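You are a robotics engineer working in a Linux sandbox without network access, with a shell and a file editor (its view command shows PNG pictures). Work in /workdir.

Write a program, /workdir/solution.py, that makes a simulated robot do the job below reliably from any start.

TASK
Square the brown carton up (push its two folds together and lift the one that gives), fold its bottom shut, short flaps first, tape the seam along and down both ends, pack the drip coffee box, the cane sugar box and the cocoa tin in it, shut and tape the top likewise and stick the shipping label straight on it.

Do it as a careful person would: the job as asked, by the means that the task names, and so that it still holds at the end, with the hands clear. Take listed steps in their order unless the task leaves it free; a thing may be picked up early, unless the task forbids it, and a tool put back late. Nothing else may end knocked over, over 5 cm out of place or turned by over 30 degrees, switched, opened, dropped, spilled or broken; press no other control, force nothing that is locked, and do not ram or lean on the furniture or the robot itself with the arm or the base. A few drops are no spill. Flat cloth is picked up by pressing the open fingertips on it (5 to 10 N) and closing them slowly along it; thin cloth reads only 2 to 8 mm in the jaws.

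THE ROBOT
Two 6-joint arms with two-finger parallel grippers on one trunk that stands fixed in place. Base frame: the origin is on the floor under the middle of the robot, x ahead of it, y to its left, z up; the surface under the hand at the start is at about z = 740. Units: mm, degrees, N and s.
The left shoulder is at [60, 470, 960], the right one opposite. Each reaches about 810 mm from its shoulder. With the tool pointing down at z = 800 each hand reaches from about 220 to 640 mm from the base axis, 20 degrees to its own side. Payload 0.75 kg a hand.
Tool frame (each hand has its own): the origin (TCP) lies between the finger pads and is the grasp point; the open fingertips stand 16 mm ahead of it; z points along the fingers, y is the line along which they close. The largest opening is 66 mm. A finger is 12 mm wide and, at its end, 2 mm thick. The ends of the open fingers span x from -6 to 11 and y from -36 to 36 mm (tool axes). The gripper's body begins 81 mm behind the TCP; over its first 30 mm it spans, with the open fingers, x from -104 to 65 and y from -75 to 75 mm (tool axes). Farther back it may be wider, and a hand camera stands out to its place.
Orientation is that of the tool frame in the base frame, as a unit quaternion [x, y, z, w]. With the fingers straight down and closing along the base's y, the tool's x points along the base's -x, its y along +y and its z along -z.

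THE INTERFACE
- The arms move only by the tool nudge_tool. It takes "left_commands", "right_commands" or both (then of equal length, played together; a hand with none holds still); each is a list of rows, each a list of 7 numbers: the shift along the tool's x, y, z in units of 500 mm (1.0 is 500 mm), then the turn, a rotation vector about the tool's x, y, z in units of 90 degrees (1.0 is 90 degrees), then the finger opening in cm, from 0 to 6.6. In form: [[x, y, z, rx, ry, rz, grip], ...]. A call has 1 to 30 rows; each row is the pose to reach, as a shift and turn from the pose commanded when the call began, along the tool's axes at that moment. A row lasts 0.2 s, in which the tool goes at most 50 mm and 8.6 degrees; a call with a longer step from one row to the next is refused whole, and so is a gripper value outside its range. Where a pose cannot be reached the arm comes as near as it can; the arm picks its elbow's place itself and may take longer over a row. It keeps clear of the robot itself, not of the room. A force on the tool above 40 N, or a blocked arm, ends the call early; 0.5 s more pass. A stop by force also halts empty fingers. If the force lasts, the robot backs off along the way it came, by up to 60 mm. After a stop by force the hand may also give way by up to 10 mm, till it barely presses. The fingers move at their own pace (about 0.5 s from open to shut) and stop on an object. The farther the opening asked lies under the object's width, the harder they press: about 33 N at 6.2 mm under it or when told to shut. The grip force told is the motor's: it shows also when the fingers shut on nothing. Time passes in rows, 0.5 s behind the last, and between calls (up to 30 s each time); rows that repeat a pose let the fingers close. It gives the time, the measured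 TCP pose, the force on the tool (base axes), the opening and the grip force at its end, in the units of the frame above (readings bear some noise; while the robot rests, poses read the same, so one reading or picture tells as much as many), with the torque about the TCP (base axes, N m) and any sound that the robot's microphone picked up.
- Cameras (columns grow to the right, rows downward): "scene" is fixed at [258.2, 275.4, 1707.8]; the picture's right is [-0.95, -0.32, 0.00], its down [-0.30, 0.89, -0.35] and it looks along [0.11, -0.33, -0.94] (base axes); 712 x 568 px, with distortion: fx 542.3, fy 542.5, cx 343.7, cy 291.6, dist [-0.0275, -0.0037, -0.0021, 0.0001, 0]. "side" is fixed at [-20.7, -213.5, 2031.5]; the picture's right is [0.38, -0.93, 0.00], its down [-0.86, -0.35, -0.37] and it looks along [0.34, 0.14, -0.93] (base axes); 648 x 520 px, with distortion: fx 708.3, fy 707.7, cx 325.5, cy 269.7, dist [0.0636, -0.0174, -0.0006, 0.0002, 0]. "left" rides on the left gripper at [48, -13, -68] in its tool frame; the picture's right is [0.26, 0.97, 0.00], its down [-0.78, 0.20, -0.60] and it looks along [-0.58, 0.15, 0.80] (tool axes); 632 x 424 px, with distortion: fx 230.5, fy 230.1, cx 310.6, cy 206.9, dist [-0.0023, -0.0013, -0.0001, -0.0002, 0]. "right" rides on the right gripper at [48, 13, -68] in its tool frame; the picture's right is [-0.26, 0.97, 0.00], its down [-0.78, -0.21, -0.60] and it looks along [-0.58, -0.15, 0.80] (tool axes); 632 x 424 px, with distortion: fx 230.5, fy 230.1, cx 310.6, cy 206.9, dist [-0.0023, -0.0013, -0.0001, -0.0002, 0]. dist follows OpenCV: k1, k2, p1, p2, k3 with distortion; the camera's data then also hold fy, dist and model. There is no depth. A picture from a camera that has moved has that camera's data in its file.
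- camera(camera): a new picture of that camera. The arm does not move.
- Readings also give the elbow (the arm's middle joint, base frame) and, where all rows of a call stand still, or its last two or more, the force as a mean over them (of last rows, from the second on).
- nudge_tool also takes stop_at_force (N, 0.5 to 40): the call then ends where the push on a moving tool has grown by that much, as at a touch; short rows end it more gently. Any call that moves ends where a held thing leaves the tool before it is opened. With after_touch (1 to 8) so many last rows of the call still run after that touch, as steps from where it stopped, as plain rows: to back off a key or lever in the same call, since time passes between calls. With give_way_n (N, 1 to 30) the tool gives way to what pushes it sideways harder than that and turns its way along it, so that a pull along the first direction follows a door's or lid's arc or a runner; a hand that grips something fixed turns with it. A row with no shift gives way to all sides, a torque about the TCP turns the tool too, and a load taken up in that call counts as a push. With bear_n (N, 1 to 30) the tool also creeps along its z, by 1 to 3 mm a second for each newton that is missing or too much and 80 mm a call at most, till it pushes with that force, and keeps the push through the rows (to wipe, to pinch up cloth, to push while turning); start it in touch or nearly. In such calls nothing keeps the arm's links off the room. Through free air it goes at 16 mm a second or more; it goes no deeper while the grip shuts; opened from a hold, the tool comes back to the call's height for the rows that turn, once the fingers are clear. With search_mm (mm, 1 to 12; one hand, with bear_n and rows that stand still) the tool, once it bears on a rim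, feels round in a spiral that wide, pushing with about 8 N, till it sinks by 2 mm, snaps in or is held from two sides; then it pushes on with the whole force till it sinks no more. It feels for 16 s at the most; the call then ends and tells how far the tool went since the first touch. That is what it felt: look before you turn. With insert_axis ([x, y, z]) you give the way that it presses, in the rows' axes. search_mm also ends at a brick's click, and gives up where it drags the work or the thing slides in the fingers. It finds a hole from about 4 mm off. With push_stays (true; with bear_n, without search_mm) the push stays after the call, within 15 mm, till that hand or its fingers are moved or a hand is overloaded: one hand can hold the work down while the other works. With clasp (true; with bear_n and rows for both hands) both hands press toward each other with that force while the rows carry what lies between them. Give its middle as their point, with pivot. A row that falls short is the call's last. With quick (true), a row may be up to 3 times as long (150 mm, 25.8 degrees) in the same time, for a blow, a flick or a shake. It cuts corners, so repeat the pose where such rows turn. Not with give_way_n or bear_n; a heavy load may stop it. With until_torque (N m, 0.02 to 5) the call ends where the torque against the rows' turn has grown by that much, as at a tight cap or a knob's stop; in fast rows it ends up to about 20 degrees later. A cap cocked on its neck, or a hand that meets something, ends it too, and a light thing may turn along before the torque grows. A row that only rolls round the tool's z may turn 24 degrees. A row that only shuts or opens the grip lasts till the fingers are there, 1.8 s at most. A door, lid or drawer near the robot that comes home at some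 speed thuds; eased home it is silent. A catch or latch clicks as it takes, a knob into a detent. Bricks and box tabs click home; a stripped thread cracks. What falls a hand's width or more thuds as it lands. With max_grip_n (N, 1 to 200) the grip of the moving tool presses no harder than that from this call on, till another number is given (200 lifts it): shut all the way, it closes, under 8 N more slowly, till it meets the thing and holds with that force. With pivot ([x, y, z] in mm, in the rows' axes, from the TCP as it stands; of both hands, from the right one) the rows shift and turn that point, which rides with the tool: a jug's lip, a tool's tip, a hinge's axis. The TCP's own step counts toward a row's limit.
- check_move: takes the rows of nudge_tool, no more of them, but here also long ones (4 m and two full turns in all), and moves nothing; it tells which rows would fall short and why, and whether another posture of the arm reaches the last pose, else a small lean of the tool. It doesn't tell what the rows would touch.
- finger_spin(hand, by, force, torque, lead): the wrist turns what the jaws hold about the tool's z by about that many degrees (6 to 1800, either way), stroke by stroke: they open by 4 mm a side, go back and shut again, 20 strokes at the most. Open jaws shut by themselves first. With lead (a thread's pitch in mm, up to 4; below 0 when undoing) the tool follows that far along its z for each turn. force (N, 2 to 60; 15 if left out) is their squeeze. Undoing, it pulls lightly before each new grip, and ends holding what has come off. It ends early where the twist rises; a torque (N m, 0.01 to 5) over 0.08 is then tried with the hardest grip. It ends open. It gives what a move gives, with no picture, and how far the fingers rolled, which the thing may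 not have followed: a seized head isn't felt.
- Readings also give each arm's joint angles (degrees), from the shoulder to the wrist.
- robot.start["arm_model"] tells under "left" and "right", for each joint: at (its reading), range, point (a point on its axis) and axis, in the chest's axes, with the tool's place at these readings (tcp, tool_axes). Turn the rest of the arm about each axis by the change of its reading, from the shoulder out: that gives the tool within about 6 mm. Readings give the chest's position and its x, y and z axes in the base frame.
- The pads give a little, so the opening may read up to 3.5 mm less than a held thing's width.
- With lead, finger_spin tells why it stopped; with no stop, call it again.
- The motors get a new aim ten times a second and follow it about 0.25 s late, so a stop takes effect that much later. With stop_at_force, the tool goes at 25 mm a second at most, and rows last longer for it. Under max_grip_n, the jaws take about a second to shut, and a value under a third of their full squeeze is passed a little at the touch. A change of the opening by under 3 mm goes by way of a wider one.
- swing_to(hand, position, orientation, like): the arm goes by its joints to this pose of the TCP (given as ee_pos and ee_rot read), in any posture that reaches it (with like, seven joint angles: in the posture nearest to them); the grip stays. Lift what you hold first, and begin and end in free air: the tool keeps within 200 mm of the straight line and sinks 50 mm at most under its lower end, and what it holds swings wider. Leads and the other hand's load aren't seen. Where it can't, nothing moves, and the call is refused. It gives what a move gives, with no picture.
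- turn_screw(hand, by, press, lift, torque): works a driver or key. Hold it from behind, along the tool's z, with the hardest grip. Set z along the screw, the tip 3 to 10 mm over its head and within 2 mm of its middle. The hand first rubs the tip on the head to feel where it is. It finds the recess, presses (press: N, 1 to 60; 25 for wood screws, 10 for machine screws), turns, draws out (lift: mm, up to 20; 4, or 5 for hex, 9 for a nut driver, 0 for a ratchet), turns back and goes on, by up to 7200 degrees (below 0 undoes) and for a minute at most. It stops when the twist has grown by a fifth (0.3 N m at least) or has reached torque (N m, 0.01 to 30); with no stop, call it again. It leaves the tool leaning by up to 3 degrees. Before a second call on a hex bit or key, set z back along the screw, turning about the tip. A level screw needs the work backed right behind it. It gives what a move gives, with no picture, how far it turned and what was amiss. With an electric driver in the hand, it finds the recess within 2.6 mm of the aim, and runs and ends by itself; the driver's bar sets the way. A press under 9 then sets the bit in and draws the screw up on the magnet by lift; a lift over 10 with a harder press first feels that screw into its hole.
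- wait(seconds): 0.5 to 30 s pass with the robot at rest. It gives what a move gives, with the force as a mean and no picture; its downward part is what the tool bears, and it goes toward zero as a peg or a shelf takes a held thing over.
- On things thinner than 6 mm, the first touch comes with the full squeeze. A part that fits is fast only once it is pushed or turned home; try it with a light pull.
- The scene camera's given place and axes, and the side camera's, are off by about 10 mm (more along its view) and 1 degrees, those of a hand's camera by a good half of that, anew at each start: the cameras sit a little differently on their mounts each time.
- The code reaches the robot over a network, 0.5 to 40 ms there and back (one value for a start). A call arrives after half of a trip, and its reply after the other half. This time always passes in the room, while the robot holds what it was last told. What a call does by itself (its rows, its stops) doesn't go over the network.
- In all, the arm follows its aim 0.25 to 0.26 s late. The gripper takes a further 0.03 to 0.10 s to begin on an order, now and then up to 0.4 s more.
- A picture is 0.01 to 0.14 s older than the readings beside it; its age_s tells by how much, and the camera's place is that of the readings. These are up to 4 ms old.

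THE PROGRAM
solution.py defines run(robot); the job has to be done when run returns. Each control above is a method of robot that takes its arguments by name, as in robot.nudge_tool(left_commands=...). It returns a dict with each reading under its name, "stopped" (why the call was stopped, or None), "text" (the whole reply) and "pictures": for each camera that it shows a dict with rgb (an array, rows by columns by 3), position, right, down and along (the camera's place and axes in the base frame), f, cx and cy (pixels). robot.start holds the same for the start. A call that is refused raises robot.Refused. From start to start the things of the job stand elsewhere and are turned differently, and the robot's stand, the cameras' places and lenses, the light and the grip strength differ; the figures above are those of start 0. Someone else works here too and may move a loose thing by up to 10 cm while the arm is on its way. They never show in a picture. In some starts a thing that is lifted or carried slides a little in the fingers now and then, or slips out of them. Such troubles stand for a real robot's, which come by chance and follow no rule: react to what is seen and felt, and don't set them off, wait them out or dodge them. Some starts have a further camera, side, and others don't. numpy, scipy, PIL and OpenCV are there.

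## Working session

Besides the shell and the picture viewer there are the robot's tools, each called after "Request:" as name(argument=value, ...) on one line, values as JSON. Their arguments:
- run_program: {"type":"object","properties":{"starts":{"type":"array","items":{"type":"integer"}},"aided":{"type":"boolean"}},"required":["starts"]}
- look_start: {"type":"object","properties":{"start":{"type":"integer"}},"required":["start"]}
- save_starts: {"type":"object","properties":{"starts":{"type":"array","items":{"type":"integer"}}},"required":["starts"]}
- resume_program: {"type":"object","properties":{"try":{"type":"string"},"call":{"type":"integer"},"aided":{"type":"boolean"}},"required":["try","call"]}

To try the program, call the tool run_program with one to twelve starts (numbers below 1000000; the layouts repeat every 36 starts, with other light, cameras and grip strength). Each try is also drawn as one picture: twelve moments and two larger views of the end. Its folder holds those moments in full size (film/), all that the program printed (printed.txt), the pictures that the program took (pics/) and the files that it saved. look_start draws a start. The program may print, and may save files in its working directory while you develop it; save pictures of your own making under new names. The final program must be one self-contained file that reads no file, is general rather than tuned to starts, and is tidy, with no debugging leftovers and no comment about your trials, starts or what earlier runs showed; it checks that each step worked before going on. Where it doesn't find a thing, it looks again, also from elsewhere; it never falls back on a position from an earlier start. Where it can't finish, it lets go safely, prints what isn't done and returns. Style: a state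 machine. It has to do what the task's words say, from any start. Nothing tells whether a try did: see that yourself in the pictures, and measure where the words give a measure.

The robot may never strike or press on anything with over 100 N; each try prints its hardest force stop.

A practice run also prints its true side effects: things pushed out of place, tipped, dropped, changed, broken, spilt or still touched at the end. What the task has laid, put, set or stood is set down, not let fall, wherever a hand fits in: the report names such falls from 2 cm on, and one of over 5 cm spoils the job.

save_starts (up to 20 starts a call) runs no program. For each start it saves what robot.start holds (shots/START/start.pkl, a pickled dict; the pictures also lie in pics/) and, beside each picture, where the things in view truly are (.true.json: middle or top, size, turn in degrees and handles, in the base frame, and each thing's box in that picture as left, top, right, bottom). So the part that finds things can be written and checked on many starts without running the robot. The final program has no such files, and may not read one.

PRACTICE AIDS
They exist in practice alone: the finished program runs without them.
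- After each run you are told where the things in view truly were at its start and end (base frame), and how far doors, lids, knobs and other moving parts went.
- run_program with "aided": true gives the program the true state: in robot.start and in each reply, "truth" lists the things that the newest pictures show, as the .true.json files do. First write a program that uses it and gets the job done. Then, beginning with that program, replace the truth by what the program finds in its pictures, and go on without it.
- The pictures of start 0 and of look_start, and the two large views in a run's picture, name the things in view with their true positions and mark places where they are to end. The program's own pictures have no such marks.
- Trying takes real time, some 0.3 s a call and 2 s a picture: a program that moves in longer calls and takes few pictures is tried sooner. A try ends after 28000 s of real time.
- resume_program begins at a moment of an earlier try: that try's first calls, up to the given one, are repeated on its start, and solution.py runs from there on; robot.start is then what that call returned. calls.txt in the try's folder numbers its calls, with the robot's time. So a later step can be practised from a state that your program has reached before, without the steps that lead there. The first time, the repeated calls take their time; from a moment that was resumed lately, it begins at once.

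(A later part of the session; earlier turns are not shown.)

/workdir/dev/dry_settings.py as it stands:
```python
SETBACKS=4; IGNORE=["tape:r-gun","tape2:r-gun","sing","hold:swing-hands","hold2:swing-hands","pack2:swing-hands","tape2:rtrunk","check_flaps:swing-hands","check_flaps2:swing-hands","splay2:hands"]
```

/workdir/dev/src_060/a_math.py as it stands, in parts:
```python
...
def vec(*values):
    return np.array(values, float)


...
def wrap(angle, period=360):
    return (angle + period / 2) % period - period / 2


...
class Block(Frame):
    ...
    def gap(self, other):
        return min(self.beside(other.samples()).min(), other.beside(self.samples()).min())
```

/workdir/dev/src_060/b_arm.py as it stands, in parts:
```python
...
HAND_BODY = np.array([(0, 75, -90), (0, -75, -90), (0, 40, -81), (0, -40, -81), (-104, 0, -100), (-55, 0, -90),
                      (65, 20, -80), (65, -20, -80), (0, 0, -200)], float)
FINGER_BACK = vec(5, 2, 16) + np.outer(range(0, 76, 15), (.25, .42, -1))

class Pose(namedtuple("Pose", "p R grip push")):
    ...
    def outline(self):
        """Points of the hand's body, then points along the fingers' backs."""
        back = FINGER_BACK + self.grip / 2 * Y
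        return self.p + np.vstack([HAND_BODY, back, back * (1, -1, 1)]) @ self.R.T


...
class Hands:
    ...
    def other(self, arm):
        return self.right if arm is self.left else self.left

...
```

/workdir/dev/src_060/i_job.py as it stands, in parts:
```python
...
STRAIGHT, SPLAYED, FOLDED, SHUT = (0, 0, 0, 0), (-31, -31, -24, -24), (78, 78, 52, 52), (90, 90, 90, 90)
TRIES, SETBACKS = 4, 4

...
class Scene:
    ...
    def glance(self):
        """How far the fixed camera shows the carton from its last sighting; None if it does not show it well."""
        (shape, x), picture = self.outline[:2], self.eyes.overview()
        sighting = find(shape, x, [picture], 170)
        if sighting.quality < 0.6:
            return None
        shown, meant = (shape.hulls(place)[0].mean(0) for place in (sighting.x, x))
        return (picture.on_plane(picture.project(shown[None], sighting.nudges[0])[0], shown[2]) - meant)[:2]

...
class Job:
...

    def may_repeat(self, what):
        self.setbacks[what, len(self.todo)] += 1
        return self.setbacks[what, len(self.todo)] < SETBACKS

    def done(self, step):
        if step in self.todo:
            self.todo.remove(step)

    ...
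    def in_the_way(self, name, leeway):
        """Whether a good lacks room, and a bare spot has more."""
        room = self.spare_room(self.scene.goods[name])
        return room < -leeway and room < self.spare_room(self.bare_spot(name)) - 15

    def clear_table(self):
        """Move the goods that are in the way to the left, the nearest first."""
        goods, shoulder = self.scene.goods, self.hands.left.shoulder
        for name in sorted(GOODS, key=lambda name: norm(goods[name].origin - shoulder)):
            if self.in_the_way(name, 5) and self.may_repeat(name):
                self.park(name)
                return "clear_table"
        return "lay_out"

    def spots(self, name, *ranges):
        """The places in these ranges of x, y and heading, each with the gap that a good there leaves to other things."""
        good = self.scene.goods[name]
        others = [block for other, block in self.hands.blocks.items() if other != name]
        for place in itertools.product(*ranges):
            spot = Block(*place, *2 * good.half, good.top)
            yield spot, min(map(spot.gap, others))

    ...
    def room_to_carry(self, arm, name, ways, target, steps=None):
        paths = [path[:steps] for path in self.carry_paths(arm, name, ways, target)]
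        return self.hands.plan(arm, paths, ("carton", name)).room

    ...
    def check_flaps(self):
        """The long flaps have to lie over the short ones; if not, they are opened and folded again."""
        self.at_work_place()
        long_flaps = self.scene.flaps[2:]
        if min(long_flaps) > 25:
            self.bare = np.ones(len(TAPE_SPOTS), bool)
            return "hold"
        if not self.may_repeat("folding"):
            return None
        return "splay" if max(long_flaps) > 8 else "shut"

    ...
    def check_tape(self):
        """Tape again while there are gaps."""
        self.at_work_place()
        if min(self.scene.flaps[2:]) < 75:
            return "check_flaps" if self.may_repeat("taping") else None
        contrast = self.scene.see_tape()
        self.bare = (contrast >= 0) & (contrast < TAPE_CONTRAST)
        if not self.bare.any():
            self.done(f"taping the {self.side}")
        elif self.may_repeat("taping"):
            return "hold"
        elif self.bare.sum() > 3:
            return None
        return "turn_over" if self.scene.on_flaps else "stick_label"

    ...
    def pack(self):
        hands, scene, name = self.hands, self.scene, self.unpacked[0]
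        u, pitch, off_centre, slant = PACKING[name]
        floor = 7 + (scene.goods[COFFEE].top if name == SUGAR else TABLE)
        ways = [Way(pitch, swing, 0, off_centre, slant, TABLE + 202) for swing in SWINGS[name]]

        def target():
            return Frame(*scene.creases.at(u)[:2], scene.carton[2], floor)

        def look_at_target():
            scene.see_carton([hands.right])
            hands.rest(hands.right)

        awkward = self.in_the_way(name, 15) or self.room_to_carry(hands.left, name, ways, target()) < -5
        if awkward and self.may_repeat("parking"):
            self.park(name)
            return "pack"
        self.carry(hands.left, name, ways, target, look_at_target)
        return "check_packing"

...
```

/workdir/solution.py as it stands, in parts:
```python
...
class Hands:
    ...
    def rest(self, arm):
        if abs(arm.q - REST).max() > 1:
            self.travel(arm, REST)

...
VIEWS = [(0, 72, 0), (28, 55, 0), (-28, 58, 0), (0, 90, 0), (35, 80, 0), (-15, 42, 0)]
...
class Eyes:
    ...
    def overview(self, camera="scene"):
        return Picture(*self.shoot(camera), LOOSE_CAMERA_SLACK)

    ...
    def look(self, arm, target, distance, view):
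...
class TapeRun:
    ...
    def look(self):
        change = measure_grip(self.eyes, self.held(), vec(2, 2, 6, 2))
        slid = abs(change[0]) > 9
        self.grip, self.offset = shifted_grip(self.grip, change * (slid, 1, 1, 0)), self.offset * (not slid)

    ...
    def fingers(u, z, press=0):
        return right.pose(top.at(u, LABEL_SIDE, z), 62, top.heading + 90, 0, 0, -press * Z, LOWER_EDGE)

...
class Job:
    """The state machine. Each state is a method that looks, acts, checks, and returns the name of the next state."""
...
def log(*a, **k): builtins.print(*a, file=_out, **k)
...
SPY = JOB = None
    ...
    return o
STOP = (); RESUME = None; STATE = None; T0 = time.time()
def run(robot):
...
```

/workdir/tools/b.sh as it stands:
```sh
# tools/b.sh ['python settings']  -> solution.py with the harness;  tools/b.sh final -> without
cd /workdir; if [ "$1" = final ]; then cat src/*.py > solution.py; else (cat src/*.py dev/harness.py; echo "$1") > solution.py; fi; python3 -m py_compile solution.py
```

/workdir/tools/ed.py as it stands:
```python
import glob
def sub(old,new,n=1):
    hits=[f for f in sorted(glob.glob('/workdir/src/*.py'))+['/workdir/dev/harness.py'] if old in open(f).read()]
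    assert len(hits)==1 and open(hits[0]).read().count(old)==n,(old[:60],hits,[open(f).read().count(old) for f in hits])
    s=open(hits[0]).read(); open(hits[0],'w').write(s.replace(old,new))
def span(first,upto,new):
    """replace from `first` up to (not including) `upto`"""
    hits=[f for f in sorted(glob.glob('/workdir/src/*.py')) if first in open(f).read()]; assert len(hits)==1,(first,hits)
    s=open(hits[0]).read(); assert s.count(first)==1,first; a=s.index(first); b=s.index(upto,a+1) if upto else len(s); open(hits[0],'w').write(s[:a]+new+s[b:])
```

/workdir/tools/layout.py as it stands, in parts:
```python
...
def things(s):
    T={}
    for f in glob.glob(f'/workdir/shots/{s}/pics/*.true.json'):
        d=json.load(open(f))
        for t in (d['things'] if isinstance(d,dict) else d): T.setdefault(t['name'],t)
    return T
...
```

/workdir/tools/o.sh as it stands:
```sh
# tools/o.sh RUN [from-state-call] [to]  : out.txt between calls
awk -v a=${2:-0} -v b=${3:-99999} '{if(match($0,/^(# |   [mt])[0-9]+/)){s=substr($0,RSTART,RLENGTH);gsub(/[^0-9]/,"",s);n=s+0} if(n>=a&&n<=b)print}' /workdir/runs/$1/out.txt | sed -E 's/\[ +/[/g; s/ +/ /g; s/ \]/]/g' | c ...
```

View /workdir/view/m.png

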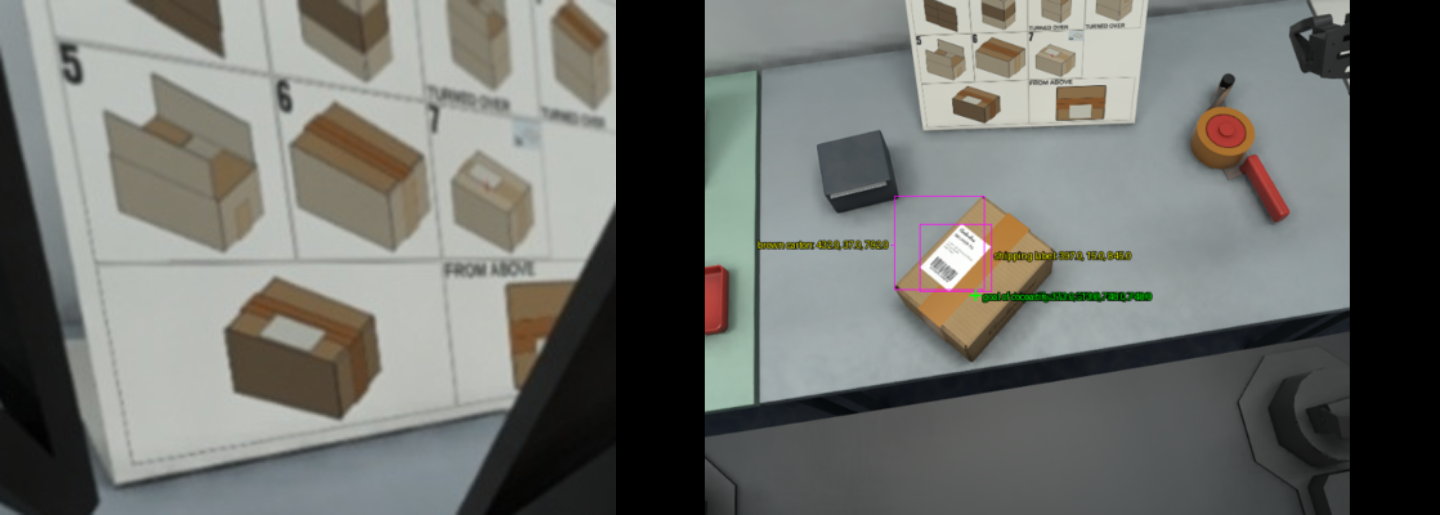

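```bash
cd /workdir && for s in 9 24; do grep -B6 -A12 "has been moved" runs/060_start$s/out.txt | cut -c1-150; echo; done; cat src/f_folding.py
```

```text
   m129 l [ 294   70 1098] e[-1  0  0] F[-2  2 -1] g66 
   m134 r [ 282 -164 1096] e[-1  0 -2] F[1 1 3] g66 
  find [131, 136] card q 0.85 [383.2 -49.4 -86.9  89.6] 0.3s
  enter 136 left room 5 option [0] [ 41  16 132 -35 -42 -30]
  enter 138 right room 12 option [0] [ 13  32 101  67  84 -85]
  find [141] card q 0.91 [ 344.7   11.4 -175.6   67.8] 0.2s
!! stand_up: the carton has been moved
# 145 find_carton t=215 real=360
  find [148, 151] card q 0.33 [ 437.4  -44.9 -176.8] 0.6s
  find [148, 151] card q 0.84 [383.  -48.6 -86.6  88.8] 0.5s
  find [148, 151] card q 0.84 [383.  -48.6 -86.6  88.8] 0.5s
  find [148, 151] card q 0.53 [338.3 -53.4 -87.    0.2 -17.3  -7.7  -4.2   2.2   0.8   0.   -1.4   0.5] 1.8s
# 151 stand_up t=220 real=374
  find [153, 155] card q 0.91 [383.2 -48.9 -86.6  88.9] 0.1s
  enter 155 left room 5 option [0] [ 41  16 132 -34 -41 -30]
  enter 157 right room 12 option [0] [ 13  33 100  67  85 -85]
  find [160] card q 0.91 [ 345.2   13.  -175.7   68.1] 0.2s
   m161 l [375  89 829] e[ 0 -1  1] F[-1  2  2] g66 r [ 390 -190  829] e[-1  1  1] F[-5 -1  2] g66 
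   m162 l [377  62 830] e[0 2 2] F[-5  8  4] g66 r [ 389 -163  829] e[-1 -2  1] F[-5 -6  3] g66 

   m143 l [ 265   37 1098] e[-1 -1  1] F[ 0  1 -1] g66 
   m148 r [ 243 -207 1097] e[-1 -1 -1] F[3 3 2] g66 
  find [145, 150] card q 0.86 [340.  -90.2 -78.9  88.4] 0.3s
  enter 150 left room 5 option [0] [ 61  15 134   6 -39 -52]
  enter 153 right room 13 option [0] [ 10  32 102  59  92 -89]
  find [156] card q 0.90 [309.9 -43.4  10.7  88.1] 0.3s
!! stand_up: the carton has been moved
# 161 find_carton t=251 real=388
  find [164, 167] card q 0.31 [383.3 -81.4  10.8] 0.6s
  find [164, 167] card q 0.85 [339.8 -89.9 -78.9  88.3] 0.5s
  find [164, 167] card q 0.85 [339.8 -89.9 -78.9  88.3] 0.4s
  find [164, 167] card q 0.42 [301.5 -86.6 -78.6   1.2 -16.  -16.8   3.5  -4.2   9.2  -4.6  -4.8  -0.5] 1.1s
# 167 stand_up t=257 real=401
  find [169, 171] card q 0.87 [339.9 -90.1 -78.9  88.4] 0.5s
  enter 171 left room 5 option [0] [ 61  15 134   6 -39 -52]
  enter 174 right room 13 option [0] [ 10  32 102  59  92 -89]
  find [177] card q 0.87 [313.  -30.8  10.8  75.2] 0.4s
   m178 l [312  47 828] e[-1  0  0] F[-1  2  3] g66 r [ 368 -230  829] e[0 1 1] F[-3 -1  2] g66 
   m179 l [320  19 828] e[1 2 0] F[-4  7  4] g66 r [ 362 -203  828] e[ 1 -2  0] F[-3 -6  3] g66 

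# ------------------------------------------------------------------------------- handling the carton

def drag_flat(hands, start, end):
    """Drag the flat carton over the table under the right hand's fingertips."""
    arm, twist, down = hands.right, wrap(end.heading - start.heading, 180), -10 * Z
    places = [start.origin, end.origin]
    if norm(end.origin - start.origin) < 4 * abs(twist):
        places.insert(1, (start.origin + end.origin) / 2 + start.v * np.sign(400 - start.origin[0] or 1) * 35)
    drags = [3 * unit(b - a) for a, b in itertools.pairwise(places)]

    def path(pitch):
        def on(k, height, push=NONE):
            heading = heading_of((start.origin + end.origin) / 2 - arm.shoulder) + twist * (k / len(drags) - 0.5)
            return arm.pose(places[k] + (TABLE + 10 + height) * Z, pitch, heading, 0, OPEN, push, LOWER_EDGE)

        last = len(drags)
        dragging = [on(k + j, 0, drag + down) for k, drag in enumerate(drags) for j in (0, 1)]
        return [on(0, 90), on(0, 12), on(0, 0, down), *dragging, on(last, 0, down), on(last, 12), on(last, 90)]

    arm.tip = LOWER_EDGE
    poses = hands.enter(arm, [path(pitch) for pitch in (80, 65, 50, 38, 28)])
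    for leg, step in ((poses[:2], 20), (poses[2:-1], 9), (poses[-1:], 20)):
        hands.move(right=leg, step=step)


def spring_open(hands, flat, arrived):
    """Push the flat carton's two folds together and lift the right one. Returns the crease that stays on the table."""
    left, right = hands.arms
    u = flat.u

    def at_folds(left_u, left_z, right_u, right_z, push=0):
        return (left.pose(flat.at(left_u, 0, left_z), 68, flat.heading, 0, 0, push * (u - Z / 5), LOWER_EDGE),
                right.pose(flat.at(right_u, 0, right_z), 58, flat.heading + 180, 0, 0, -push * u, LOWER_EDGE))

    left.tip = right.tip = LOWER_EDGE
    for arm, over, down in zip(hands.arms, at_folds(-194, 830, 200, 830), at_folds(-194, 752, 200, 752)):
        hands.enter(arm, [[over, down]])
    arrived()
    hands.move(*at_folds(-194, 752, 200, 752))
    hands.move(*at_folds(-194, TABLE - 6, 200, TABLE - 6), step=3)
    low, high = hands.tip(left)[2] - 3, hands.tip(right)[2] + 3
    hands.move(*at_folds(-194, low, 200, high))
    hands.move(*at_folds(-186, low, 180, high), step=6)
    near, far = ((hands.tip(arm) - flat.origin) @ u for arm in hands.arms)
    hands.move(*at_folds(near, low, far, high, 21))
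    hands.move(*at_folds(near, low, far - 4, high + 24, 21), step=4)
    if (hands.tip(right) - hands.tip(left)) @ u < 335:
        raise Setback("a fingertip slipped off a fold")
    return flat.at(34, 0, low + 5.5)


def bend_over(hands, crease, heading, start):
    """With a fingertip at each fold, open the carton far past square, so that it springs back to square."""
    left, right = hands.arms
    u, most = toward(heading), 135

    def squeeze(angle, lift, left_pitch, right_pitch, push):
        (ca, sa), (cb, sb) = cos_sin(lift), cos_sin(angle - lift)
        a, b = crease + 210 * (sa * Z - ca * u), crease + 150 * (sb * Z + cb * u)
        along, outside = unit(b - a), 1 + min(angle, 90) / 30
        return (left.pose(a - outside * along, left_pitch, heading, 0, 0, push * along, UPPER_EDGE),
                right.pose(b + outside * along, right_pitch, heading + 180, 0, 0, -push * along, UPPER_EDGE))

    left.tip = right.tip = UPPER_EDGE
    there = [squeeze(t, ramp(t, (50, 0), (most, 40)), ramp(t, (15, 68), (60, 45), (most, 15)), ramp(t, (30, 58), (most, 30)),
                     ramp(t, (10, 17), (25, 12), (45, 10), (90, 5), (most, 4))) for t in np.arange(start + 4, most + 1, 4)]
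    back = [squeeze(t, ramp(t, (94, 0), (most, 40)), ramp(t, (100, 42), (most, 15)), 30, ramp(t, (90, 0), (most, 4)))
            for t in range(most - 4, 89, -4)]
    if start > 20:
        for arm, pose, side in zip(hands.arms, there[0], (-u, u)):
            outside = pose.pushing(NONE).shifted(20 * side + 4 * Z)
            hands.enter(arm, [[outside.shifted(90 * Z), outside]])
        hands.move(*(arm.goal.shifted(-90 * Z) for arm in hands.arms))
        hands.move(*there[0], step=6)
    for first in range(0, len(there), 5):
        hands.move(*zip(*there[first:first + 5]), step=30)
    hands.wait(5)
    hands.move(*zip(*back), step=30)
    hands.move(left.goal.pushing(NONE).shifted(25 * Z - 40 * u), right.goal.pushing(NONE).shifted(50 * u), step=10)
    hands.move(left.goal.shifted(130 * Z - 30 * u), right.goal.shifted(60 * Z + 30 * u), step=30)


def clasp_path(arm, keys, roll):
    """One hand's way while the carton is carried between the open fingertips of both. A key holds the carton's
    middle (x, y, z), its heading, how far it is turned about its length, and the hand's pitch."""
    side, held = -arm.sign, []
    for *middle, heading, turned, pitch in [keys[0], *between(keys, lambda d: max(norm(d[:3]) / 20, *abs(d[3:]) / 5))]:
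        inward, co = side * toward(heading), cos_sin(side * turned + roll)[0]
        R = pitched(heading_of(inward), 0, side * turned + roll) @ turn(pitch * co / max(co * co, 0.5) * Y)
        held.append(Pose(vec(*middle) - 111 * inward - R @ TIP, R, OPEN, 13 * inward))
    (first, into), (last, out) = ((pose.pushing(NONE), unit(pose.push)) for pose in (held[0], held[-1]))
    return [first.shifted(70 * Z - 32 * into), first.shifted(-30 * into), first, *held,
            last, last.shifted(-25 * out), last.shifted(200 * Z - 35 * out)]


def clasp_and_carry(hands, options, arrived):
    """Carry the carton by its end walls. An option holds the keys and the rolls that the hands may begin with."""
    for arm in hands.arms:
        arm.tip = TIP
    plans = max(([hands.plan(arm, [clasp_path(arm, keys, roll) for roll in rolls]) for arm in hands.arms]
                 for keys, rolls in options), key=lambda pair: min(plan.merit for plan in pair))
    left, right = (hands.enter(arm, [plan.path] if plan.path else []) for arm, plan in zip(hands.arms, plans))
    arrived()
    for k in (1, 2, 3):
        hands.move(left[k], right[k], step=15)
    for first in range(4, len(left) - 3, 12):
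        hands.move(left[first:min(first + 12, len(left) - 3)], right[first:min(first + 12, len(left) - 3)], step=30)
        if norm(hands.tip(hands.right) - hands.tip(hands.left)) < 185:
            raise Setback("the carton slipped from the hands")
    for k in (-3, -2, -1):
        hands.move(left[k], right[k], step=15 if k < -1 else 30)


def both_ends(hands, box, script, arrived):
    """Let each hand work on its end of the carton. script(pose, end, flip) gives the legs of a hand's way, each with
    the time to wait after it; pose is the arm's, with its heading set; flip is the roll that the hand works at."""
    chosen = []
    for arm, end, heading in ((hands.left, -1, None), (hands.right, 1, box.heading + 168)):
        def pose(point, pitch, roll, grip, push=NONE, tip=TIP, arm=arm, heading=heading):
            return arm.pose(point, pitch, heading, roll, grip, push, tip)

        arm.tip = TIP
        scripts = [script(pose, end, flip) for flip in (0, 180)]
        paths = [[pose for leg, _ in legs for pose in leg] for legs in scripts]
        path = hands.enter(arm, paths)
        chosen.append(scripts[path is paths[1]])
    arrived()
    for (left, dwell), (right, _) in zip(*chosen):
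        hands.move(left, right, step=15)
        if dwell:
            hands.wait(dwell)


def splay_flaps(hands, box, flaps, arrived):
    """Bend all four upper flaps outward; box is at the height of the short flaps' creases."""
    def script(pose, end, flip):
        def bend(out, half, pitches, leaning):
            def on(angle, off=0):
                co, si = cos_sin(angle)
                normal = out * co + Z * si
                point = box.origin + out * (half - 56 * si) + Z * (6 + 56 * co) - normal * (4 + off)
                push = normal * np.clip(-angle / 8, 0, 3.5) * (off == 0)
                return pose(point, ramp(angle, (-55, pitches[0]), (0, pitches[1])), flip, 0, push)

            start = max(leaning, 0)
            above = on(start, 18).shifted(55 * Z)
            return [([above.shifted(20 * Z + 80 * end * box.u * (half == HALF_WIDTH)), above], 0),
                    ([on(start, 18), on(start)], 0),
                    ([on(t) for t in np.linspace(start, -55, 14)], 3),
                    ([on(-27, 3), on(-5, 12), on(-5, 12).shifted(70 * Z)], 0)]

        return (bend(-end * box.v, HALF_WIDTH, (62, 62), max(flaps[2:]))
                + bend(end * box.u, HALF_LENGTH, (58, 72), max(flaps[:2])))

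    both_ends(hands, box, script, arrived)


def fold_flaps(hands, box, flaps, deepest, arrived):
    """Crease the short flaps in; then, with one finger holding a short flap down, roll the other finger over a long
    flap; then crease the long flaps. They spring back partly and hold the short ones under them."""
    start, lane = min(*flaps[:2], 0), (68 if max(flaps[2:]) < -10 else 44)

    def script(pose, end, flip):
        out = -end * box.v

        def short(angle, off=0):
            co, si = cos_sin(angle)
            normal = end * box.u * co + Z * si
            return pose(box.at(end * (HALF_LENGTH - 48 * si), 0, 48 * co) + normal * (3 + off),
                        ramp(angle, (-30, 22), (0, 28), (90, 40), (114, 48)), flip, 40,
                        -normal * min(4, (angle - start) / 20) * (off == 0))

        def inner(u, z, roll, down=0, inward=0, v=25):
            return pose(box.at(end * u, -end * v, z), 31, flip + roll, OPEN, -down * Z - inward * out,
                        TIP + (34 if flip else -34) * Y)

        def pinch(u, inner_v, angle, radius, down, inward):
            co, si = cos_sin(angle)
            outer_v, outer_z = HALF_WIDTH - radius * si + 2 * co, 3.5 + radius * co + 2 * si
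            across, up = outer_v - inner_v, (outer_z + 3) / cos_sin(31)[0]
            return pose(box.at(end * u, -end * (inner_v + outer_v) / 2, (outer_z - 3) / 2), 31,
                        flip + math.degrees(math.atan2(up, across)), min(math.hypot(across, up) - 3, OPEN),
                        -down * Z - inward * out)

        def long(angle, off=0):
            co, si = cos_sin(angle)
            normal, radius = out * co + Z * si, ramp(angle, (30, 58), (90, 48))
            return pose(box.at(end * 25, -end * (HALF_WIDTH - radius * si), 3.5 + radius * co) + normal * (3 + off), 52,
                        flip, 0, -normal * ramp(angle, (25, 1), (60, 5.5), (90, 8)) * (off == 0))

        rolling = [inner(70, -3, roll, ramp(roll, (30, 2), (78, 3.5)), ramp(roll, (30, 0), (50, 2.8), (78, 3.6)))
                   for roll in np.linspace(21, 78, 11)]
        pinching = [pinch(*key) for key in between([(53, 25, 38, 64, 4, 3.6), (56, 22, 52, 60, 5, 3.3),
                                                    (58, 18, 66, 58, 5, 3)], lambda change: 3)]
        return [([short(start, 35).shifted(70 * Z), short(start, 35)], 0), ([short(start, 3)], 0),
                ([short(t) for t in np.linspace(start + 5, deepest, 14)], 4),
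                ([short(t, 1) for t in (100, 90, 75, 60)], 0),
                ([pose(box.at(end * 140, 0, 50), 31, flip, OPEN), inner(150, 50, 10, v=lane)], 0),
                ([inner(70, 45, 10, v=lane - 2)], 0),
                ([inner(70, 20, 10, v=lane / 2 + 14), inner(70, -3, 15, 2, lane > 50)], 0),
                (rolling[:5], 0), (rolling[5:], 0), (pinching[:3], 0), (pinching[3:], 8),
                ([inner(70, -3, 88, 2, 2)], 0), ([inner(100, 20, 85)], 0),
                ([inner(150, 55, 60), inner(150, 110, 0), long(25, 25).shifted(50 * Z)], 0), ([long(25, 18)], 0),
                ([long(t) for t in np.linspace(25, 90, 14)], 8), ([long(90, 20), long(90, 70)], 0)]

    both_ends(hands, box, script, arrived)


def hold_shut(hands, box):
    """Press both long flaps down, with one of the left hand's fingertips on each."""
    arm = hands.left
    arm.tip = TIP
    path = hands.enter(arm, [[arm.pose(box.at(-40, 0, z), 45, push=-push * Z) for z, push in ((85, 0), (35, 2), (8, 7))]])
    for pose in path:
        hands.move(left=pose, step=8)
```

```bash
cd /workdir && python3 - <<'EOF'
exec(open('/workdir/tools/ed.py').read())
sub('''FINGER_BACK = vec(5, 2, 16) + np.outer(range(0, 76, 15), (.25, .42, -1))''',
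'''FINGER = np.vstack([vec(*tip) + np.outer(range(0, 76, 15), edge)   # an outer edge on either side of a finger
                    for tip, edge in (((7, 2, 16), (.22, .42, -1)), ((-2, 2, 16), (-.36, .15, -1)))])''')
sub('''        """Points of the hand's body, then points along the fingers' backs."""
        back = FINGER_BACK + self.grip / 2 * Y
        return self.p + np.vstack([HAND_BODY, back, back * (1, -1, 1)]) @ self.R.T''',
'''        """Points of the hand's body, then points along the fingers."""
        finger = FINGER + self.grip / 2 * Y
        return self.p + np.vstack([HAND_BODY, finger, finger * (1, -1, 1)]) @ self.R.T''')
sub("        if sighting.quality < 0.6:\n            return None\n        shown", "        if sighting.quality < 0.6 or abs(wrap(sighting.x[2] - x[2], 180)) > 45:\n            return None\n        shown")
sub('''        """The places in these ranges of x, y and heading, each with the gap that a good there leaves to other things."""''',
'''        """The places in these ranges of x, y and heading, each with the gap that a good there leaves to other things;
        the fingers widen upward, so beside a taller thing it counts for less."""''')
sub("            yield spot, min(map(spot.gap, others))", "            yield spot, min(spot.gap(other) - np.clip(0.3 * (other.top - spot.top), 0, 15) for other in others)")
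sub("TRIES, SETBACKS = 4, 4","TRIES, SETBACKS = 4, 6")
sub('''    def may_repeat(self, what):
        self.setbacks[what, len(self.todo)] += 1
        return self.setbacks[what, len(self.todo)] < SETBACKS
''','''    def repeats(self, what):
        """How often something was repeated since the last step got done."""
        return self.setbacks[what, len(self.todo)]

    def may_repeat(self, what, times=SETBACKS):
        self.setbacks[what, len(self.todo)] += 1
        return self.repeats(what) <= times
''')
sub("TRIES, SETBACKS = 4, 6","TRIES, SETBACKS = 4, 5")
sub("if self.in_the_way(name, 5) and self.may_repeat(name):","if self.in_the_way(name, 5) and self.may_repeat(name, 4):")
sub('''        awkward = self.in_the_way(name, 15) or self.room_to_carry(hands.left, name, ways, target()) < -5
        if awkward and self.may_repeat("parking"):''','''        awkward = (self.repeats("pack") > 1 + self.repeats("parking") or self.in_the_way(name, 15)
                   or self.room_to_carry(hands.left, name, ways, target(), 6) < 1
                   or self.room_to_carry(hands.left, name, ways, target()) < -5)
        if awkward and self.may_repeat("parking", 3):''')
sub('''if not self.may_repeat("folding"):''','''if not self.may_repeat("folding", 3):''')
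sub('''return "check_flaps" if self.may_repeat("taping") else None''','''return "check_flaps" if self.may_repeat("taping", 3) else None''')
sub('''elif self.may_repeat("taping"):''','''elif self.may_repeat("taping", 3):''')
EOF
sed -i 's/^SETBACKS=4; //' dev/dry_settings.base; cp dev/dry_settings.base dev/dry_settings.py; tools/b.sh "RESUME=('060_start0',354); STOP=('shut',)"; grep -n "^# " runs/060_start0/out.txt | sed -n 14,22p
```

```text
258:# 286 turn_over t=434 real=748
272:# 301 splay t=465 real=797
286:# 322 pack t=507 real=860
303:# 341 check_packing t=538 real=910
305:# 344 pack t=540 real=914
318:# 354 check_packing t=555 real=933
323:# 367 pack t=567 real=953
334:# 375 check_packing t=578 real=969
340:# 389 pack t=592 real=991
```

Request:
resume_program(try="060_start0", call=354, aided=true)

```text
start 0: the program ran to its end; ended at 633 s after 56 calls; force stops 0; side effects: none; picture: runs/061_start0/film.png
truly, at the start (base frame, mm): brown carton middle [401.0, -126.0, 742.0], turned -89.0 degrees; drip coffee box middle [382.0, 290.0, 761.0], turned -33.0 degrees; brown carton inside top [357.0, -127.0, 818.0], turned -89.0 degrees; cane sugar box middle [322.0, 65.0, 755.0], turned 114.0 degrees; cocoa tin middle [432.0, 86.0, 760.0], turned 63.0 degrees; shipping label middle [509.0, 271.0, 815.0], turned -101.0 degrees; label feeder middle [541.0, 265.0, 777.0], turned -101.0 degrees; brown carton back wall middle [404.0, -276.0, 751.0], turned to 178.0 degrees (shut 90.0, open 0.0); brown carton left wall middle [401.0, -96.0, 748.0], turned to 2.0 degrees (shut 90.0, open 0.0); brown carton front bottom flap middle [313.0, -127.0, 742.0], turned to 0.0 degrees (shut 90.0, open 0.0); brown carton back bottom flap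 middle [316.0, -277.0, 751.0], turned to 0.0 degrees (shut 90.0, open 0.0); brown carton left bottom flap middle [316.0, -97.0, 748.0], turned to 0.0 degrees (shut 90.0, open 0.0); brown carton front top flap middle [490.0, -124.0, 742.0], turned to 0.0 degrees (shut 90.0, open 0.0); brown carton left top flap middle [486.0, -94.0, 748.0], turned to 0.0 degrees (shut 90.0, open 0.0); brown carton back top flap middle [493.0, -274.0, 751.0], turned to 0.0 degrees (shut 90.0, open 0.0); red tape gun middle [450.0, -536.0, 769.0], turned 32.0 degrees
truly, at the end (base frame, mm): brown carton middle [431.0, 25.0, 792.0], turned -51.0 degrees; drip coffee box middle [345.0, 11.0, 768.0], turned -53.0 degrees; brown carton inside top [372.0, -23.0, 748.0], turned -51.0 degrees; cane sugar box middle [339.0, 13.0, 804.0], turned -50.0 degrees; cocoa tin middle [401.0, -63.0, 767.0], turned 102.0 degrees; shipping label middle [509.0, 271.0, 815.0], turned -101.0 degrees
truly, parts that move: brown carton back wall turns from 90 (shut) to 0 (open) degrees: 178 at the start, 45 to 178 on the way, 90.4 at the end; brown carton left wall turns from 90 (shut) to 0 (open) degrees: 2 at the start, 2 to 135 on the way, 89.6 at the end; brown carton front bottom flap turns from 90 (shut) to 0 (open) degrees: 0 at the start, 0 to 90.3 on the way, 90 at the end; brown carton back bottom flap turns from 90 (shut) to 0 (open) degrees: 0 at the start, -1.5 to 90.3 on the way, 90 at the end; brown carton left bottom flap turns from 90 (shut) to 0 (open) degrees: 0 at the start, 0 to 126.7 on the way, 89.7 at the end; brown carton front top flap turns from 90 (shut) to 0 (open) degrees: 0 at the start, -47.6 to 1.4 on the way, -24.1 at the end; brown carton left top flap turns from 90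 (shut) to 0 (open) degrees: 0 at the start, -52.4 to 0 on the way, -27.3 at the end; brown carton back top flap turns from 90 (shut) to 0 (open) degrees: 0 at the start, -46.7 to 2.7 on the way, -23.8 at the end
```

```bash
cd /workdir && W=130 tools/o.sh 061_start0 354 420 | grep -v "find\|fit" | cut -c1-70 | head -50; cat src/c_vision.py
```

```text
# 354 check_packing t=554 real=741
 = in carton cane sugar box False [-258. 251. 755.] yaw 51
 = cane sugar box [416.9 340.4] err [-0.1 6.4] -0
# 367 pack t=566 real=765
 enter 367 left room 6 option [1] [17 25 89 5 82 -165]
 m370 l [438 340 821] e[1 0 5] F[6 -1 -2] g66 ftf=-24 ltf=-27
 = cane sugar box [413.2 339.8] err [-3.8 5.8] 0
 m373 l [388 338 783] e[3 -1 3] F[5 -1 -3] g62 btf=-24 ftf=-24 ltf=-27
 m374 l [385 338 757] e[0 -2 1] F[0 -1 1] g62 btf=-24 ftf=-24 ltf=-27
 m375 l [385 338 757] e[0 -1 1] F[1 1 6] g41 btf=-24 ftf=-24 ltf=-27
 m377 l [370 -18 957] e[-2 0 -1] F[-5 7 -3] g41 btf=-24 ftf=-24 ltf=-2
 = carton [371.2 -17.4 -51.4] flaps [-27 -32 -24 -23] err [-0.8 6.1] -
 m382 l [370 -17 888] e[-1 0 -2] F[-7 8 -2] g41 btf=-24 ftf=-24 ltf=-2
 m383 l [362 -6 806] e[0 0 1] F[3 -2 8] g41 btf=-24 ftf=-24 ltf=-27
 m384 l [362 -5 804] e[-1 1 -1] F[0 1 1] g52 btf=-24 ftf=-24 ltf=-27
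 m385 l [371 -17 959] e[0 0 1] F[5 -8 1] g66 btf=-24 ftf=-24 ltf=-27 r
# 385 check_packing t=597 real=817
 = in carton cane sugar box True [-49. -3. 804.] yaw 1
# 388 pack t=599 real=821
 enter 388 left room 11 option [2] [-5 13 111 38 40 -74]
 m391 l [514 424 820] e[-1 -1 1] F[-5 0 0] g66 ftf=-24 ltf=-27
 = cocoa tin [539.9 400.2] err [-0.1 5.2] 0
 m394 l [540 400 790] e[0 0 0] F[-6 1 1] g66 ftf=-24 ltf=-27
 m395 l [539 400 766] e[-1 0 0] F[0 -1 2] g66 ftf=-24 ltf=-27
 m396 l [539 399 765] e[-1 -1 -1] F[-1 0 3] g53 ftf=-24 ltf=-27
 m398 l [398 -52 965] e[-3 2 -3] F[-4 7 -2] g53 btf=-24 ftf=-24 ltf=-2
 = carton [371.2 -17.2 -51.4] flaps [-28 -33 -24 -23] err [-0.8 6.3] -
 m403 l [398 -52 856] e[-2 2 -2] F[-6 7 -1] g53 btf=-24 ftf=-24 ltf=-2
 m404 l [404 -58 774] e[-1 2 1] F[-4 5 4] g53 btf=-24 ftf=-24 rtf=-30
 m405 l [405 -56 769] e[-1 4 -4] F[-3 5 1] g64 btf=-24 ftf=-24 rtf=-30
 m406 l [401 -53 970] e[0 1 2] F[5 -6 1] g64 btf=-24 ftf=-24 ltf=-27 r
# 406 check_packing t=629 real=868
 = in carton cocoa tin True [49. -2. 767.] yaw -27
# 409 shut t=632 real=872
# 410 end t=634 real=875
# ------------------------------------------------------------------------------------------------ vision

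# Colours in the plane of log(R/G), log(B/G): the range of hue and the least strength.
COLOURS = {"card": (-70, -38, 0.2), "yellow": (-100, -69, 0.3), "red": (-24, 20, 0.25),
           "teal": (160, 203, 0.2)}
CAMERA_SLACK = vec(1.5, 1.5, 1.5, .2, .2, .2)
LOOSE_CAMERA_SLACK = vec(10, 10, 10, 2, 2, 2)
MOUNT_SPREAD = vec(5, 5, 5, .4, .4, .4)
ARM_SPREAD = vec(.7, .7, .5, 1.6, 1.3, 2.2, .4, .4, .4, .2, .2, .2)   # joint offsets, and what is left of the mount

# colour: what it is seen by; hulls(x): its convex parts for the unknowns x (place, heading and maybe more);
# spread: how far each unknown may be from the guess; period: the turn after which it looks the same.
Shape = namedtuple("Shape", "colour hulls spread period")
Sighting = namedtuple("Sighting", "shape x quality nudges")


class Picture:
    """An undistorted picture, split into brightness, hue and colour strength, with its camera's pose."""

    def __init__(self, shot, p, R, slack):
        self.p, self.R, self.slack = p, R, slack
        self.focal, self.centre = vec(shot["f"], shot.get("fy", shot["f"])), vec(shot["cx"], shot["cy"])
        lens = np.array([[self.focal[0], 0, self.centre[0]], [0, self.focal[1], self.centre[1]], [0, 0, 1]])
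        rgb = cv2.undistort(np.asarray(shot["rgb"]), lens, vec(*shot.get("dist", [0] * 5)))
        self.rgb = cv2.GaussianBlur(rgb.astype("f4"), (0, 0), 0.7) + 4
        self.value = self.rgb.max(2)
        chroma = np.log(self.rgb[..., ::2] / self.rgb[..., 1:2])
        grey = (self.value > 80) & (self.value < 250) & (np.linalg.norm(chroma - (-.04, .01), axis=2) < .2)
        self.grey = np.median(self.value[grey]) if grey.sum() > 500 else 160
        if grey.sum() > 500:
            chroma -= np.median(chroma[grey], axis=0)
        self.hue = np.degrees(np.arctan2(chroma[..., 1], chroma[..., 0]))
        self.strength = np.hypot(chroma[..., 0], chroma[..., 1])
        self.plain = (self.value > .5 * self.grey) & (self.strength < .2)
        self.found = {}

    def remounted(self, tool_axes, mount):
        self.p, self.R = self.p + tool_axes @ mount[:3], turn(tool_axes @ mount[3:]) @ self.R
        return self

    def project(self, points, nudge=None):
        """Pixels of points; nudge shifts and turns the camera."""
        p, R = (self.p, self.R) if nudge is None else (self.p + nudge[:3], turn(nudge[3:]) @ self.R)
        local = (points - p) @ R
        return local[:, :2] / np.maximum(local[:, 2:], 15) * self.focal + self.centre

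    def on_plane(self, pixel, z):
        ray = self.R @ vec(*((pixel - self.centre) / self.focal), 1)
        return self.p + ray * (z - self.p[2]) / min(ray[2], -0.05)

    def sample(self, mask, points, nudge=None):
        """The mask's values at points; those outside the picture read False."""
        column, row = self.project(points, nudge).round().astype(int).T
        inside = (row >= 0) & (row < mask.shape[0]) & (column >= 0) & (column < mask.shape[1])
        return inside & mask[row * inside, column * inside].astype(bool)

    def mask(self, colour):
        if colour in ("light", "white"):
            return self.plain & (self.value > min(248, self.grey * (.8 if colour == "light" else 1.15)))
        low, high, least = COLOURS[colour]
        return ((self.hue - low) % 360 < high - low) & (self.strength > least) & (self.value > 28)

    def blobs(self, colour):
        """The outer contours of a colour's patches, the largest first."""
        if colour not in self.found:
            mask = cv2.morphologyEx(self.mask(colour).astype("u1"), cv2.MORPH_CLOSE, np.ones((3, 3), "u1"))
            contours, nesting = cv2.findContours(mask, cv2.RETR_CCOMP, cv2.CHAIN_APPROX_NONE)
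            outer = [c[:, 0] for k, c in enumerate(contours) if nesting[0, k, 3] < 0 and cv2.contourArea(c) > 60]
            self.found[colour] = sorted(outer, key=cv2.contourArea, reverse=True)
        return self.found[colour]

    def filled(self, polygons):
        image = np.zeros(self.value.shape, "u1")
        for polygon in polygons:
            cv2.fillPoly(image, [np.clip(polygon, -9999, 9999).round().astype("i4")], 1)
        return image.astype(bool)

    def silhouette(self, hulls, nudge=None):
        return [cv2.convexHull(self.project(hull, nudge).astype("f4"))[:, 0] for hull in hulls]

    def edges(self, blobs, colour, convex):
        """Sub-pixel points on the blobs' contours, and whether each is sure to be the thing's own edge."""
        points = np.vstack(blobs).astype(float)
        tangents = np.vstack([np.roll(blob, 3, 0) - np.roll(blob, -3, 0) for blob in blobs])
        keep = (points > 3).all(1) & (points < vec(*self.value.shape[::-1]) - 4).all(1) & tangents.any(1)
        if convex:
            keep &= edge_distance(points, [points])[0] > -1.5
        keep = np.flatnonzero(keep)
        keep = keep[::max(1, len(keep) // 250)]
        if not len(keep):
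            return np.zeros((0, 2)), np.zeros(0, bool)
        normals = tangents[keep, ::-1] * (1, -1) / np.linalg.norm(tangents[keep], axis=1)[:, None]
        offsets = np.arange(-3, 4.1, 0.5)
        probes = (points[keep, None] + normals[:, None] * offsets[:, None]).astype("f4")
        profile = cv2.remap(self.rgb, probes[..., 0], probes[..., 1], cv2.INTER_LINEAR, None, cv2.BORDER_REPLICATE)
        beyond = profile[:, -1]
        change = beyond - profile[:, 0]
        share = ((beyond[:, None] - profile) * change[:, None]).sum(2) / np.maximum((change ** 2).sum(1), 1)[:, None]
        depth = offsets[0] - 0.25 + 0.5 * np.clip(share, 0, 1).sum(1)
        column, row = np.clip(probes[:, -1].round().astype(int), 0, np.array(self.value.shape[::-1]) - 1).T
        sharp = np.ptp(np.log(beyond / profile[:, 0]), axis=1) > 0.12      # not a colour that fades into a highlight
        own = self.plain[row, column] & sharp | (colour in ("light", "white"))
        return points[keep] + normals * depth[:, None], own


def edge_distance(points, corner_sets):
    """Signed distances of points from a union of convex hulls, with the two corners and the normal of the edge
    that each belongs to (the corners are numbered through all the sets)."""
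    best, first = np.full(len(points), np.inf), 0
    ends, normals = np.zeros((len(points), 2), int), np.zeros((len(points), 2))
    for corners in corner_sets:
        ring = cv2.convexHull(corners.astype("f4"), returnPoints=False)[:, 0]
        pairs = np.column_stack([ring, np.roll(ring, -1)])
        sides = corners[pairs[:, 1]] - corners[ring]
        outward = sides[:, ::-1] * (1, -1) / np.maximum(np.hypot(*sides.T), 1e-6)[:, None]
        distances = points @ outward.T - (corners[ring] * outward).sum(1)
        side, distance = distances.argmax(1), distances.max(1)
        nearer = distance < best
        best[nearer], ends[nearer], normals[nearer] = distance[nearer], first + pairs[side[nearer]], outward[side[nearer]]
        first += len(corners)
    return best, ends, normals


def blobs_on(picture, shape, x):
    """The patches of the shape's colour that touch its silhouette; of a convex shape only those mostly within it."""
    hulls = shape.hulls(x)
    expected = picture.filled(picture.silhouette(hulls))
    return [blob for blob in picture.blobs(shape.colour)
            if (picture.filled([blob]) & expected).sum() > (.3 if len(hulls) == 1 else .1) * cv2.contourArea(blob)]


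def fit(shape, guess, pictures, camera_covariance=None):
    """Adjust a shape's unknowns, and slightly the cameras' poses, till its outline lies on the patches' edges."""
    count, n = len(pictures), len(guess)
    sizes = [len(hull) for hull in shape.hulls(guess)]
    if camera_covariance is None:
        camera_covariance = np.diag(np.concatenate([picture.slack for picture in pictures]) ** 2)
    prior = np.diag(np.r_[shape.spread ** -2.0, np.zeros(6 * count)])
    prior[n:, n:] = np.linalg.inv(camera_covariance)
    start = np.r_[guess, np.zeros(6 * count)]
    state, evidence = start.copy(), {}
    for sweep, scale in enumerate((20, 20, 14, 10, 7, 5, 4, 3, 2, 1.5, 1.2, 1, 1, 1)):
        corners = np.vstack(shape.hulls(state[:n]))
        varied = [np.vstack(shape.hulls(state[:n] + step)) for step in 0.1 * np.eye(n)]
        normal, gradient, agreeing = prior.copy(), prior @ (state - start), []
        for k, picture in enumerate(pictures):
            if sweep in (0, 5) and (blobs := blobs_on(picture, shape, state[:n])):
                evidence[k] = picture.edges(blobs, shape.colour, len(sizes) == 1)
            if k not in evidence or len(evidence[k][0]) < 10:
                agreeing.append(0)
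                continue
            points, own = evidence[k]
            columns = np.r_[:n, n + 6 * k:n + 6 * k + 6]
            nudge = state[columns[n:]]
            pixels = picture.project(corners, nudge)
            slopes = (np.array([picture.project(c, nudge) for c in varied]
                               + [picture.project(corners, nudge + step) for step in 0.1 * np.eye(6)]) - pixels) / 0.1
            error, ends, normals = edge_distance(points, np.split(pixels, np.cumsum(sizes)[:-1]))
            sides = pixels[ends[:, 1]] - pixels[ends[:, 0]]
            t = np.clip(((points - pixels[ends[:, 0]]) * sides).sum(1) / ((sides ** 2).sum(1) + 1e-9), 0, 1)[:, None]
            jacobian = -((slopes[:, ends[:, 0]] * (1 - t) + slopes[:, ends[:, 1]] * t) * normals).sum(2).T
            counts = own | (error > -max(1.5, scale / 3))
            weights = counts / (scale ** 2 + error ** 2) / 2
            normal[np.ix_(columns, columns)] += jacobian.T @ (jacobian * weights[:, None])
            gradient[columns] += jacobian.T @ (error * weights)
            agreeing.append((abs(error) < 2).sum() / max(counts.sum(), 20))
        state -= np.linalg.solve(normal, gradient)
    nudges = state[n:].reshape(count, 6)
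    quality = min(min(agreement, coverage(picture, shape, state[:n], nudge))
                  for picture, nudge, agreement in zip(pictures, nudges, agreeing))
    return Sighting(shape, state[:n], quality, nudges)


def best_of(sightings):
    return max(sightings, key=lambda sighting: sighting.quality)


def coverage(picture, shape, x, nudge):
    """The share of a silhouette that has the shape's colour; what is dark or coloured otherwise may hide some."""
    polygons = picture.silhouette(shape.hulls(x), nudge)
    expected, blobs = picture.filled(polygons), blobs_on(picture, shape, x)
    if len(polygons) == 1 and blobs:
        blobs = [cv2.convexHull(np.vstack(blobs))[:, 0]]
    seen = picture.filled(blobs)
    whole = max(expected.sum(), cv2.contourArea(polygons[0]), 1)
    shown = (expected & seen).sum()
    return min(shown / max((expected & (seen | picture.plain)).sum(), 1), 1.6 * shown / whole)


def find(shape, expected, pictures, within, check=None):
    """The best sighting of a shape within some distance of where it is expected: there, or at a patch of its colour."""
    def guesses():
        yield expected
        hulls, picture = shape.hulls(expected), pictures[0]
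        middle = hulls[0].mean(0)
        for blob in picture.blobs(shape.colour)[:12]:
            shift = (picture.on_plane((blob.min(0) + blob.max(0)) / 2, middle[2]) - middle)[:2]
            guess = np.r_[expected[:2] + shift, expected[2:]]
            main, whole = map(cv2.contourArea, picture.silhouette([hulls[0] + vec(*shift, 0),
                                                                   np.vstack(hulls) + vec(*shift, 0)]))
            if norm(shift) < within + 60 and .15 * main < cv2.contourArea(blob) < 2.2 * whole:
                for extra in range(0, shape.period, 45):
                    yield guess + extra * np.eye(len(guess))[2]

    best = Sighting(shape, expected, 0, None)
    for guess in guesses():
        sighting = fit(shape, guess, pictures)
        if (sighting.quality > best.quality and norm(sighting.x[:2] - expected[:2]) < within
                and (check is None or check(sighting.x, pictures[0]))):
            best = sighting
        if best.quality > 0.88:
            break
    best.x[2] = expected[2] + wrap(best.x[2] - expected[2], shape.period)
    return best
```

```bash
cd /workdir && cat > dev/e_look.py <<'EOF'
def look_gun(s):
    h, e = s.hands, s.eyes
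    for a in h.arms: h.rest(a)
    g = SPY.T['red tape gun']; log(g)
    for v in VIEWS[:5]:
        p = e.look(h.right, vec(*g['centre']), 300, v); log(SPY.n, p is not None, SPY.T['red tape gun'])
    e.overview()
    return None
Job.look_gun = look_gun
EOF
tools/b.sh "$(cat dev/e_look.py); RESUME=('058_start7',531); STATE='look_gun'" 2>&1 | tail -1; sed -i '$ s/; RESUME/\nRESUME/' solution.py; tail -3 solution.py; ls runs/057_start22/state_7*
```

```text
    return None
Job.look_gun = look_gun
RESUME=('058_start7',531); STATE='look_gun'
runs/057_start22/state_703.pkl
runs/057_start22/state_726.pkl
runs/057_start22/state_733.pkl
runs/057_start22/state_738.pkl
runs/057_start22/state_744.pkl
```

Request:
resume_program(try="058_start7", call=531, aided=true)

```text
start 7: the program ran to its end; ended at 853 s after 19 calls; force stops 0; side effects: none; picture: runs/062_start7/film.png
truly, at the start (base frame, mm): brown carton middle [510.0, -111.0, 742.0], turned -101.0 degrees; drip coffee box middle [345.0, 76.0, 761.0], turned -62.0 degrees; brown carton inside top [467.0, -102.0, 818.0], turned -101.0 degrees; cane sugar box middle [451.0, 177.0, 755.0], turned 109.0 degrees; cocoa tin middle [465.0, 59.0, 760.0], turned -104.0 degrees; shipping label middle [548.0, 175.0, 815.0], turned -88.0 degrees; brown carton front bottom flap middle [423.0, -94.0, 742.0], turned to 0.0 degrees (shut 90.0, open 0.0); brown carton left bottom flap middle [433.0, -65.0, 748.0], turned to 0.0 degrees (shut 90.0, open 0.0); brown carton back bottom flap middle [395.0, -241.0, 751.0], turned to 0.0 degrees (shut 90.0, open 0.0); brown carton right bottom flap middle [393.0, -271.0, 744.0], turned to -0.0 degrees (shut 90.0, open 0.0); brown carton left wall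 middle [516.0, -81.0, 748.0], turned to 2.0 degrees (shut 90.0, open 0.0); brown carton back wall middle [482.0, -258.0, 751.0], turned to 178.0 degrees (shut 90.0, open 0.0); brown carton left top flap middle [599.0, -97.0, 748.0], turned to 0.0 degrees (shut 90.0, open 0.0); brown carton front top flap middle [598.0, -127.0, 742.0], turned to 0.0 degrees (shut 90.0, open 0.0); brown carton back top flap middle [569.0, -274.0, 751.0], turned to 0.0 degrees (shut 90.0, open 0.0); label feeder middle [581.0, 176.0, 777.0], turned -88.0 degrees
truly, at the end (base frame, mm): brown carton middle [430.0, 30.0, 792.0], turned -47.0 degrees; drip coffee box middle [349.0, 9.0, 768.0], turned 133.0 degrees; brown carton inside top [373.0, -22.0, 748.0], turned -47.0 degrees; cane sugar box middle [347.0, 10.0, 804.0], turned 129.0 degrees; cocoa tin middle [411.0, -58.0, 767.0], turned -39.0 degrees; shipping label middle [548.0, 175.0, 815.0], turned -88.0 degrees
truly, parts that move: brown carton front bottom flap turns from 90 (shut) to 0 (open) degrees: 0 at the start, 0 to 90.3 on the way, 90 at the end; brown carton left bottom flap turns from 90 (shut) to 0 (open) degrees: 0 at the start, 0 to 124.1 on the way, 89.7 at the end; brown carton back bottom flap turns from 90 (shut) to 0 (open) degrees: 0 at the start, 0 to 90.3 on the way, 90 at the end; brown carton right bottom flap turns from 90 (shut) to 0 (open) degrees: -0 at the start, -0 to 119.2 on the way, 89.7 at the end; brown carton left wall turns from 90 (shut) to 0 (open) degrees: 2 at the start, 2 to 135 on the way, 89.2 at the end; brown carton back wall turns from 90 (shut) to 0 (open) degrees: 178 at the start, 45 to 178 on the way, 90.8 at the end; brown carton left top flap turns from 90 (shut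) to 0 (open) degrees: 0 at the start, -52.8 to 104.3 on the way, 90 at the end; brown carton front top flap turns from 90 (shut) to 0 (open) degrees: 0 at the start, -50.5 to 90.3 on the way, 90.3 at the end
Not done: taping the top, the label
```

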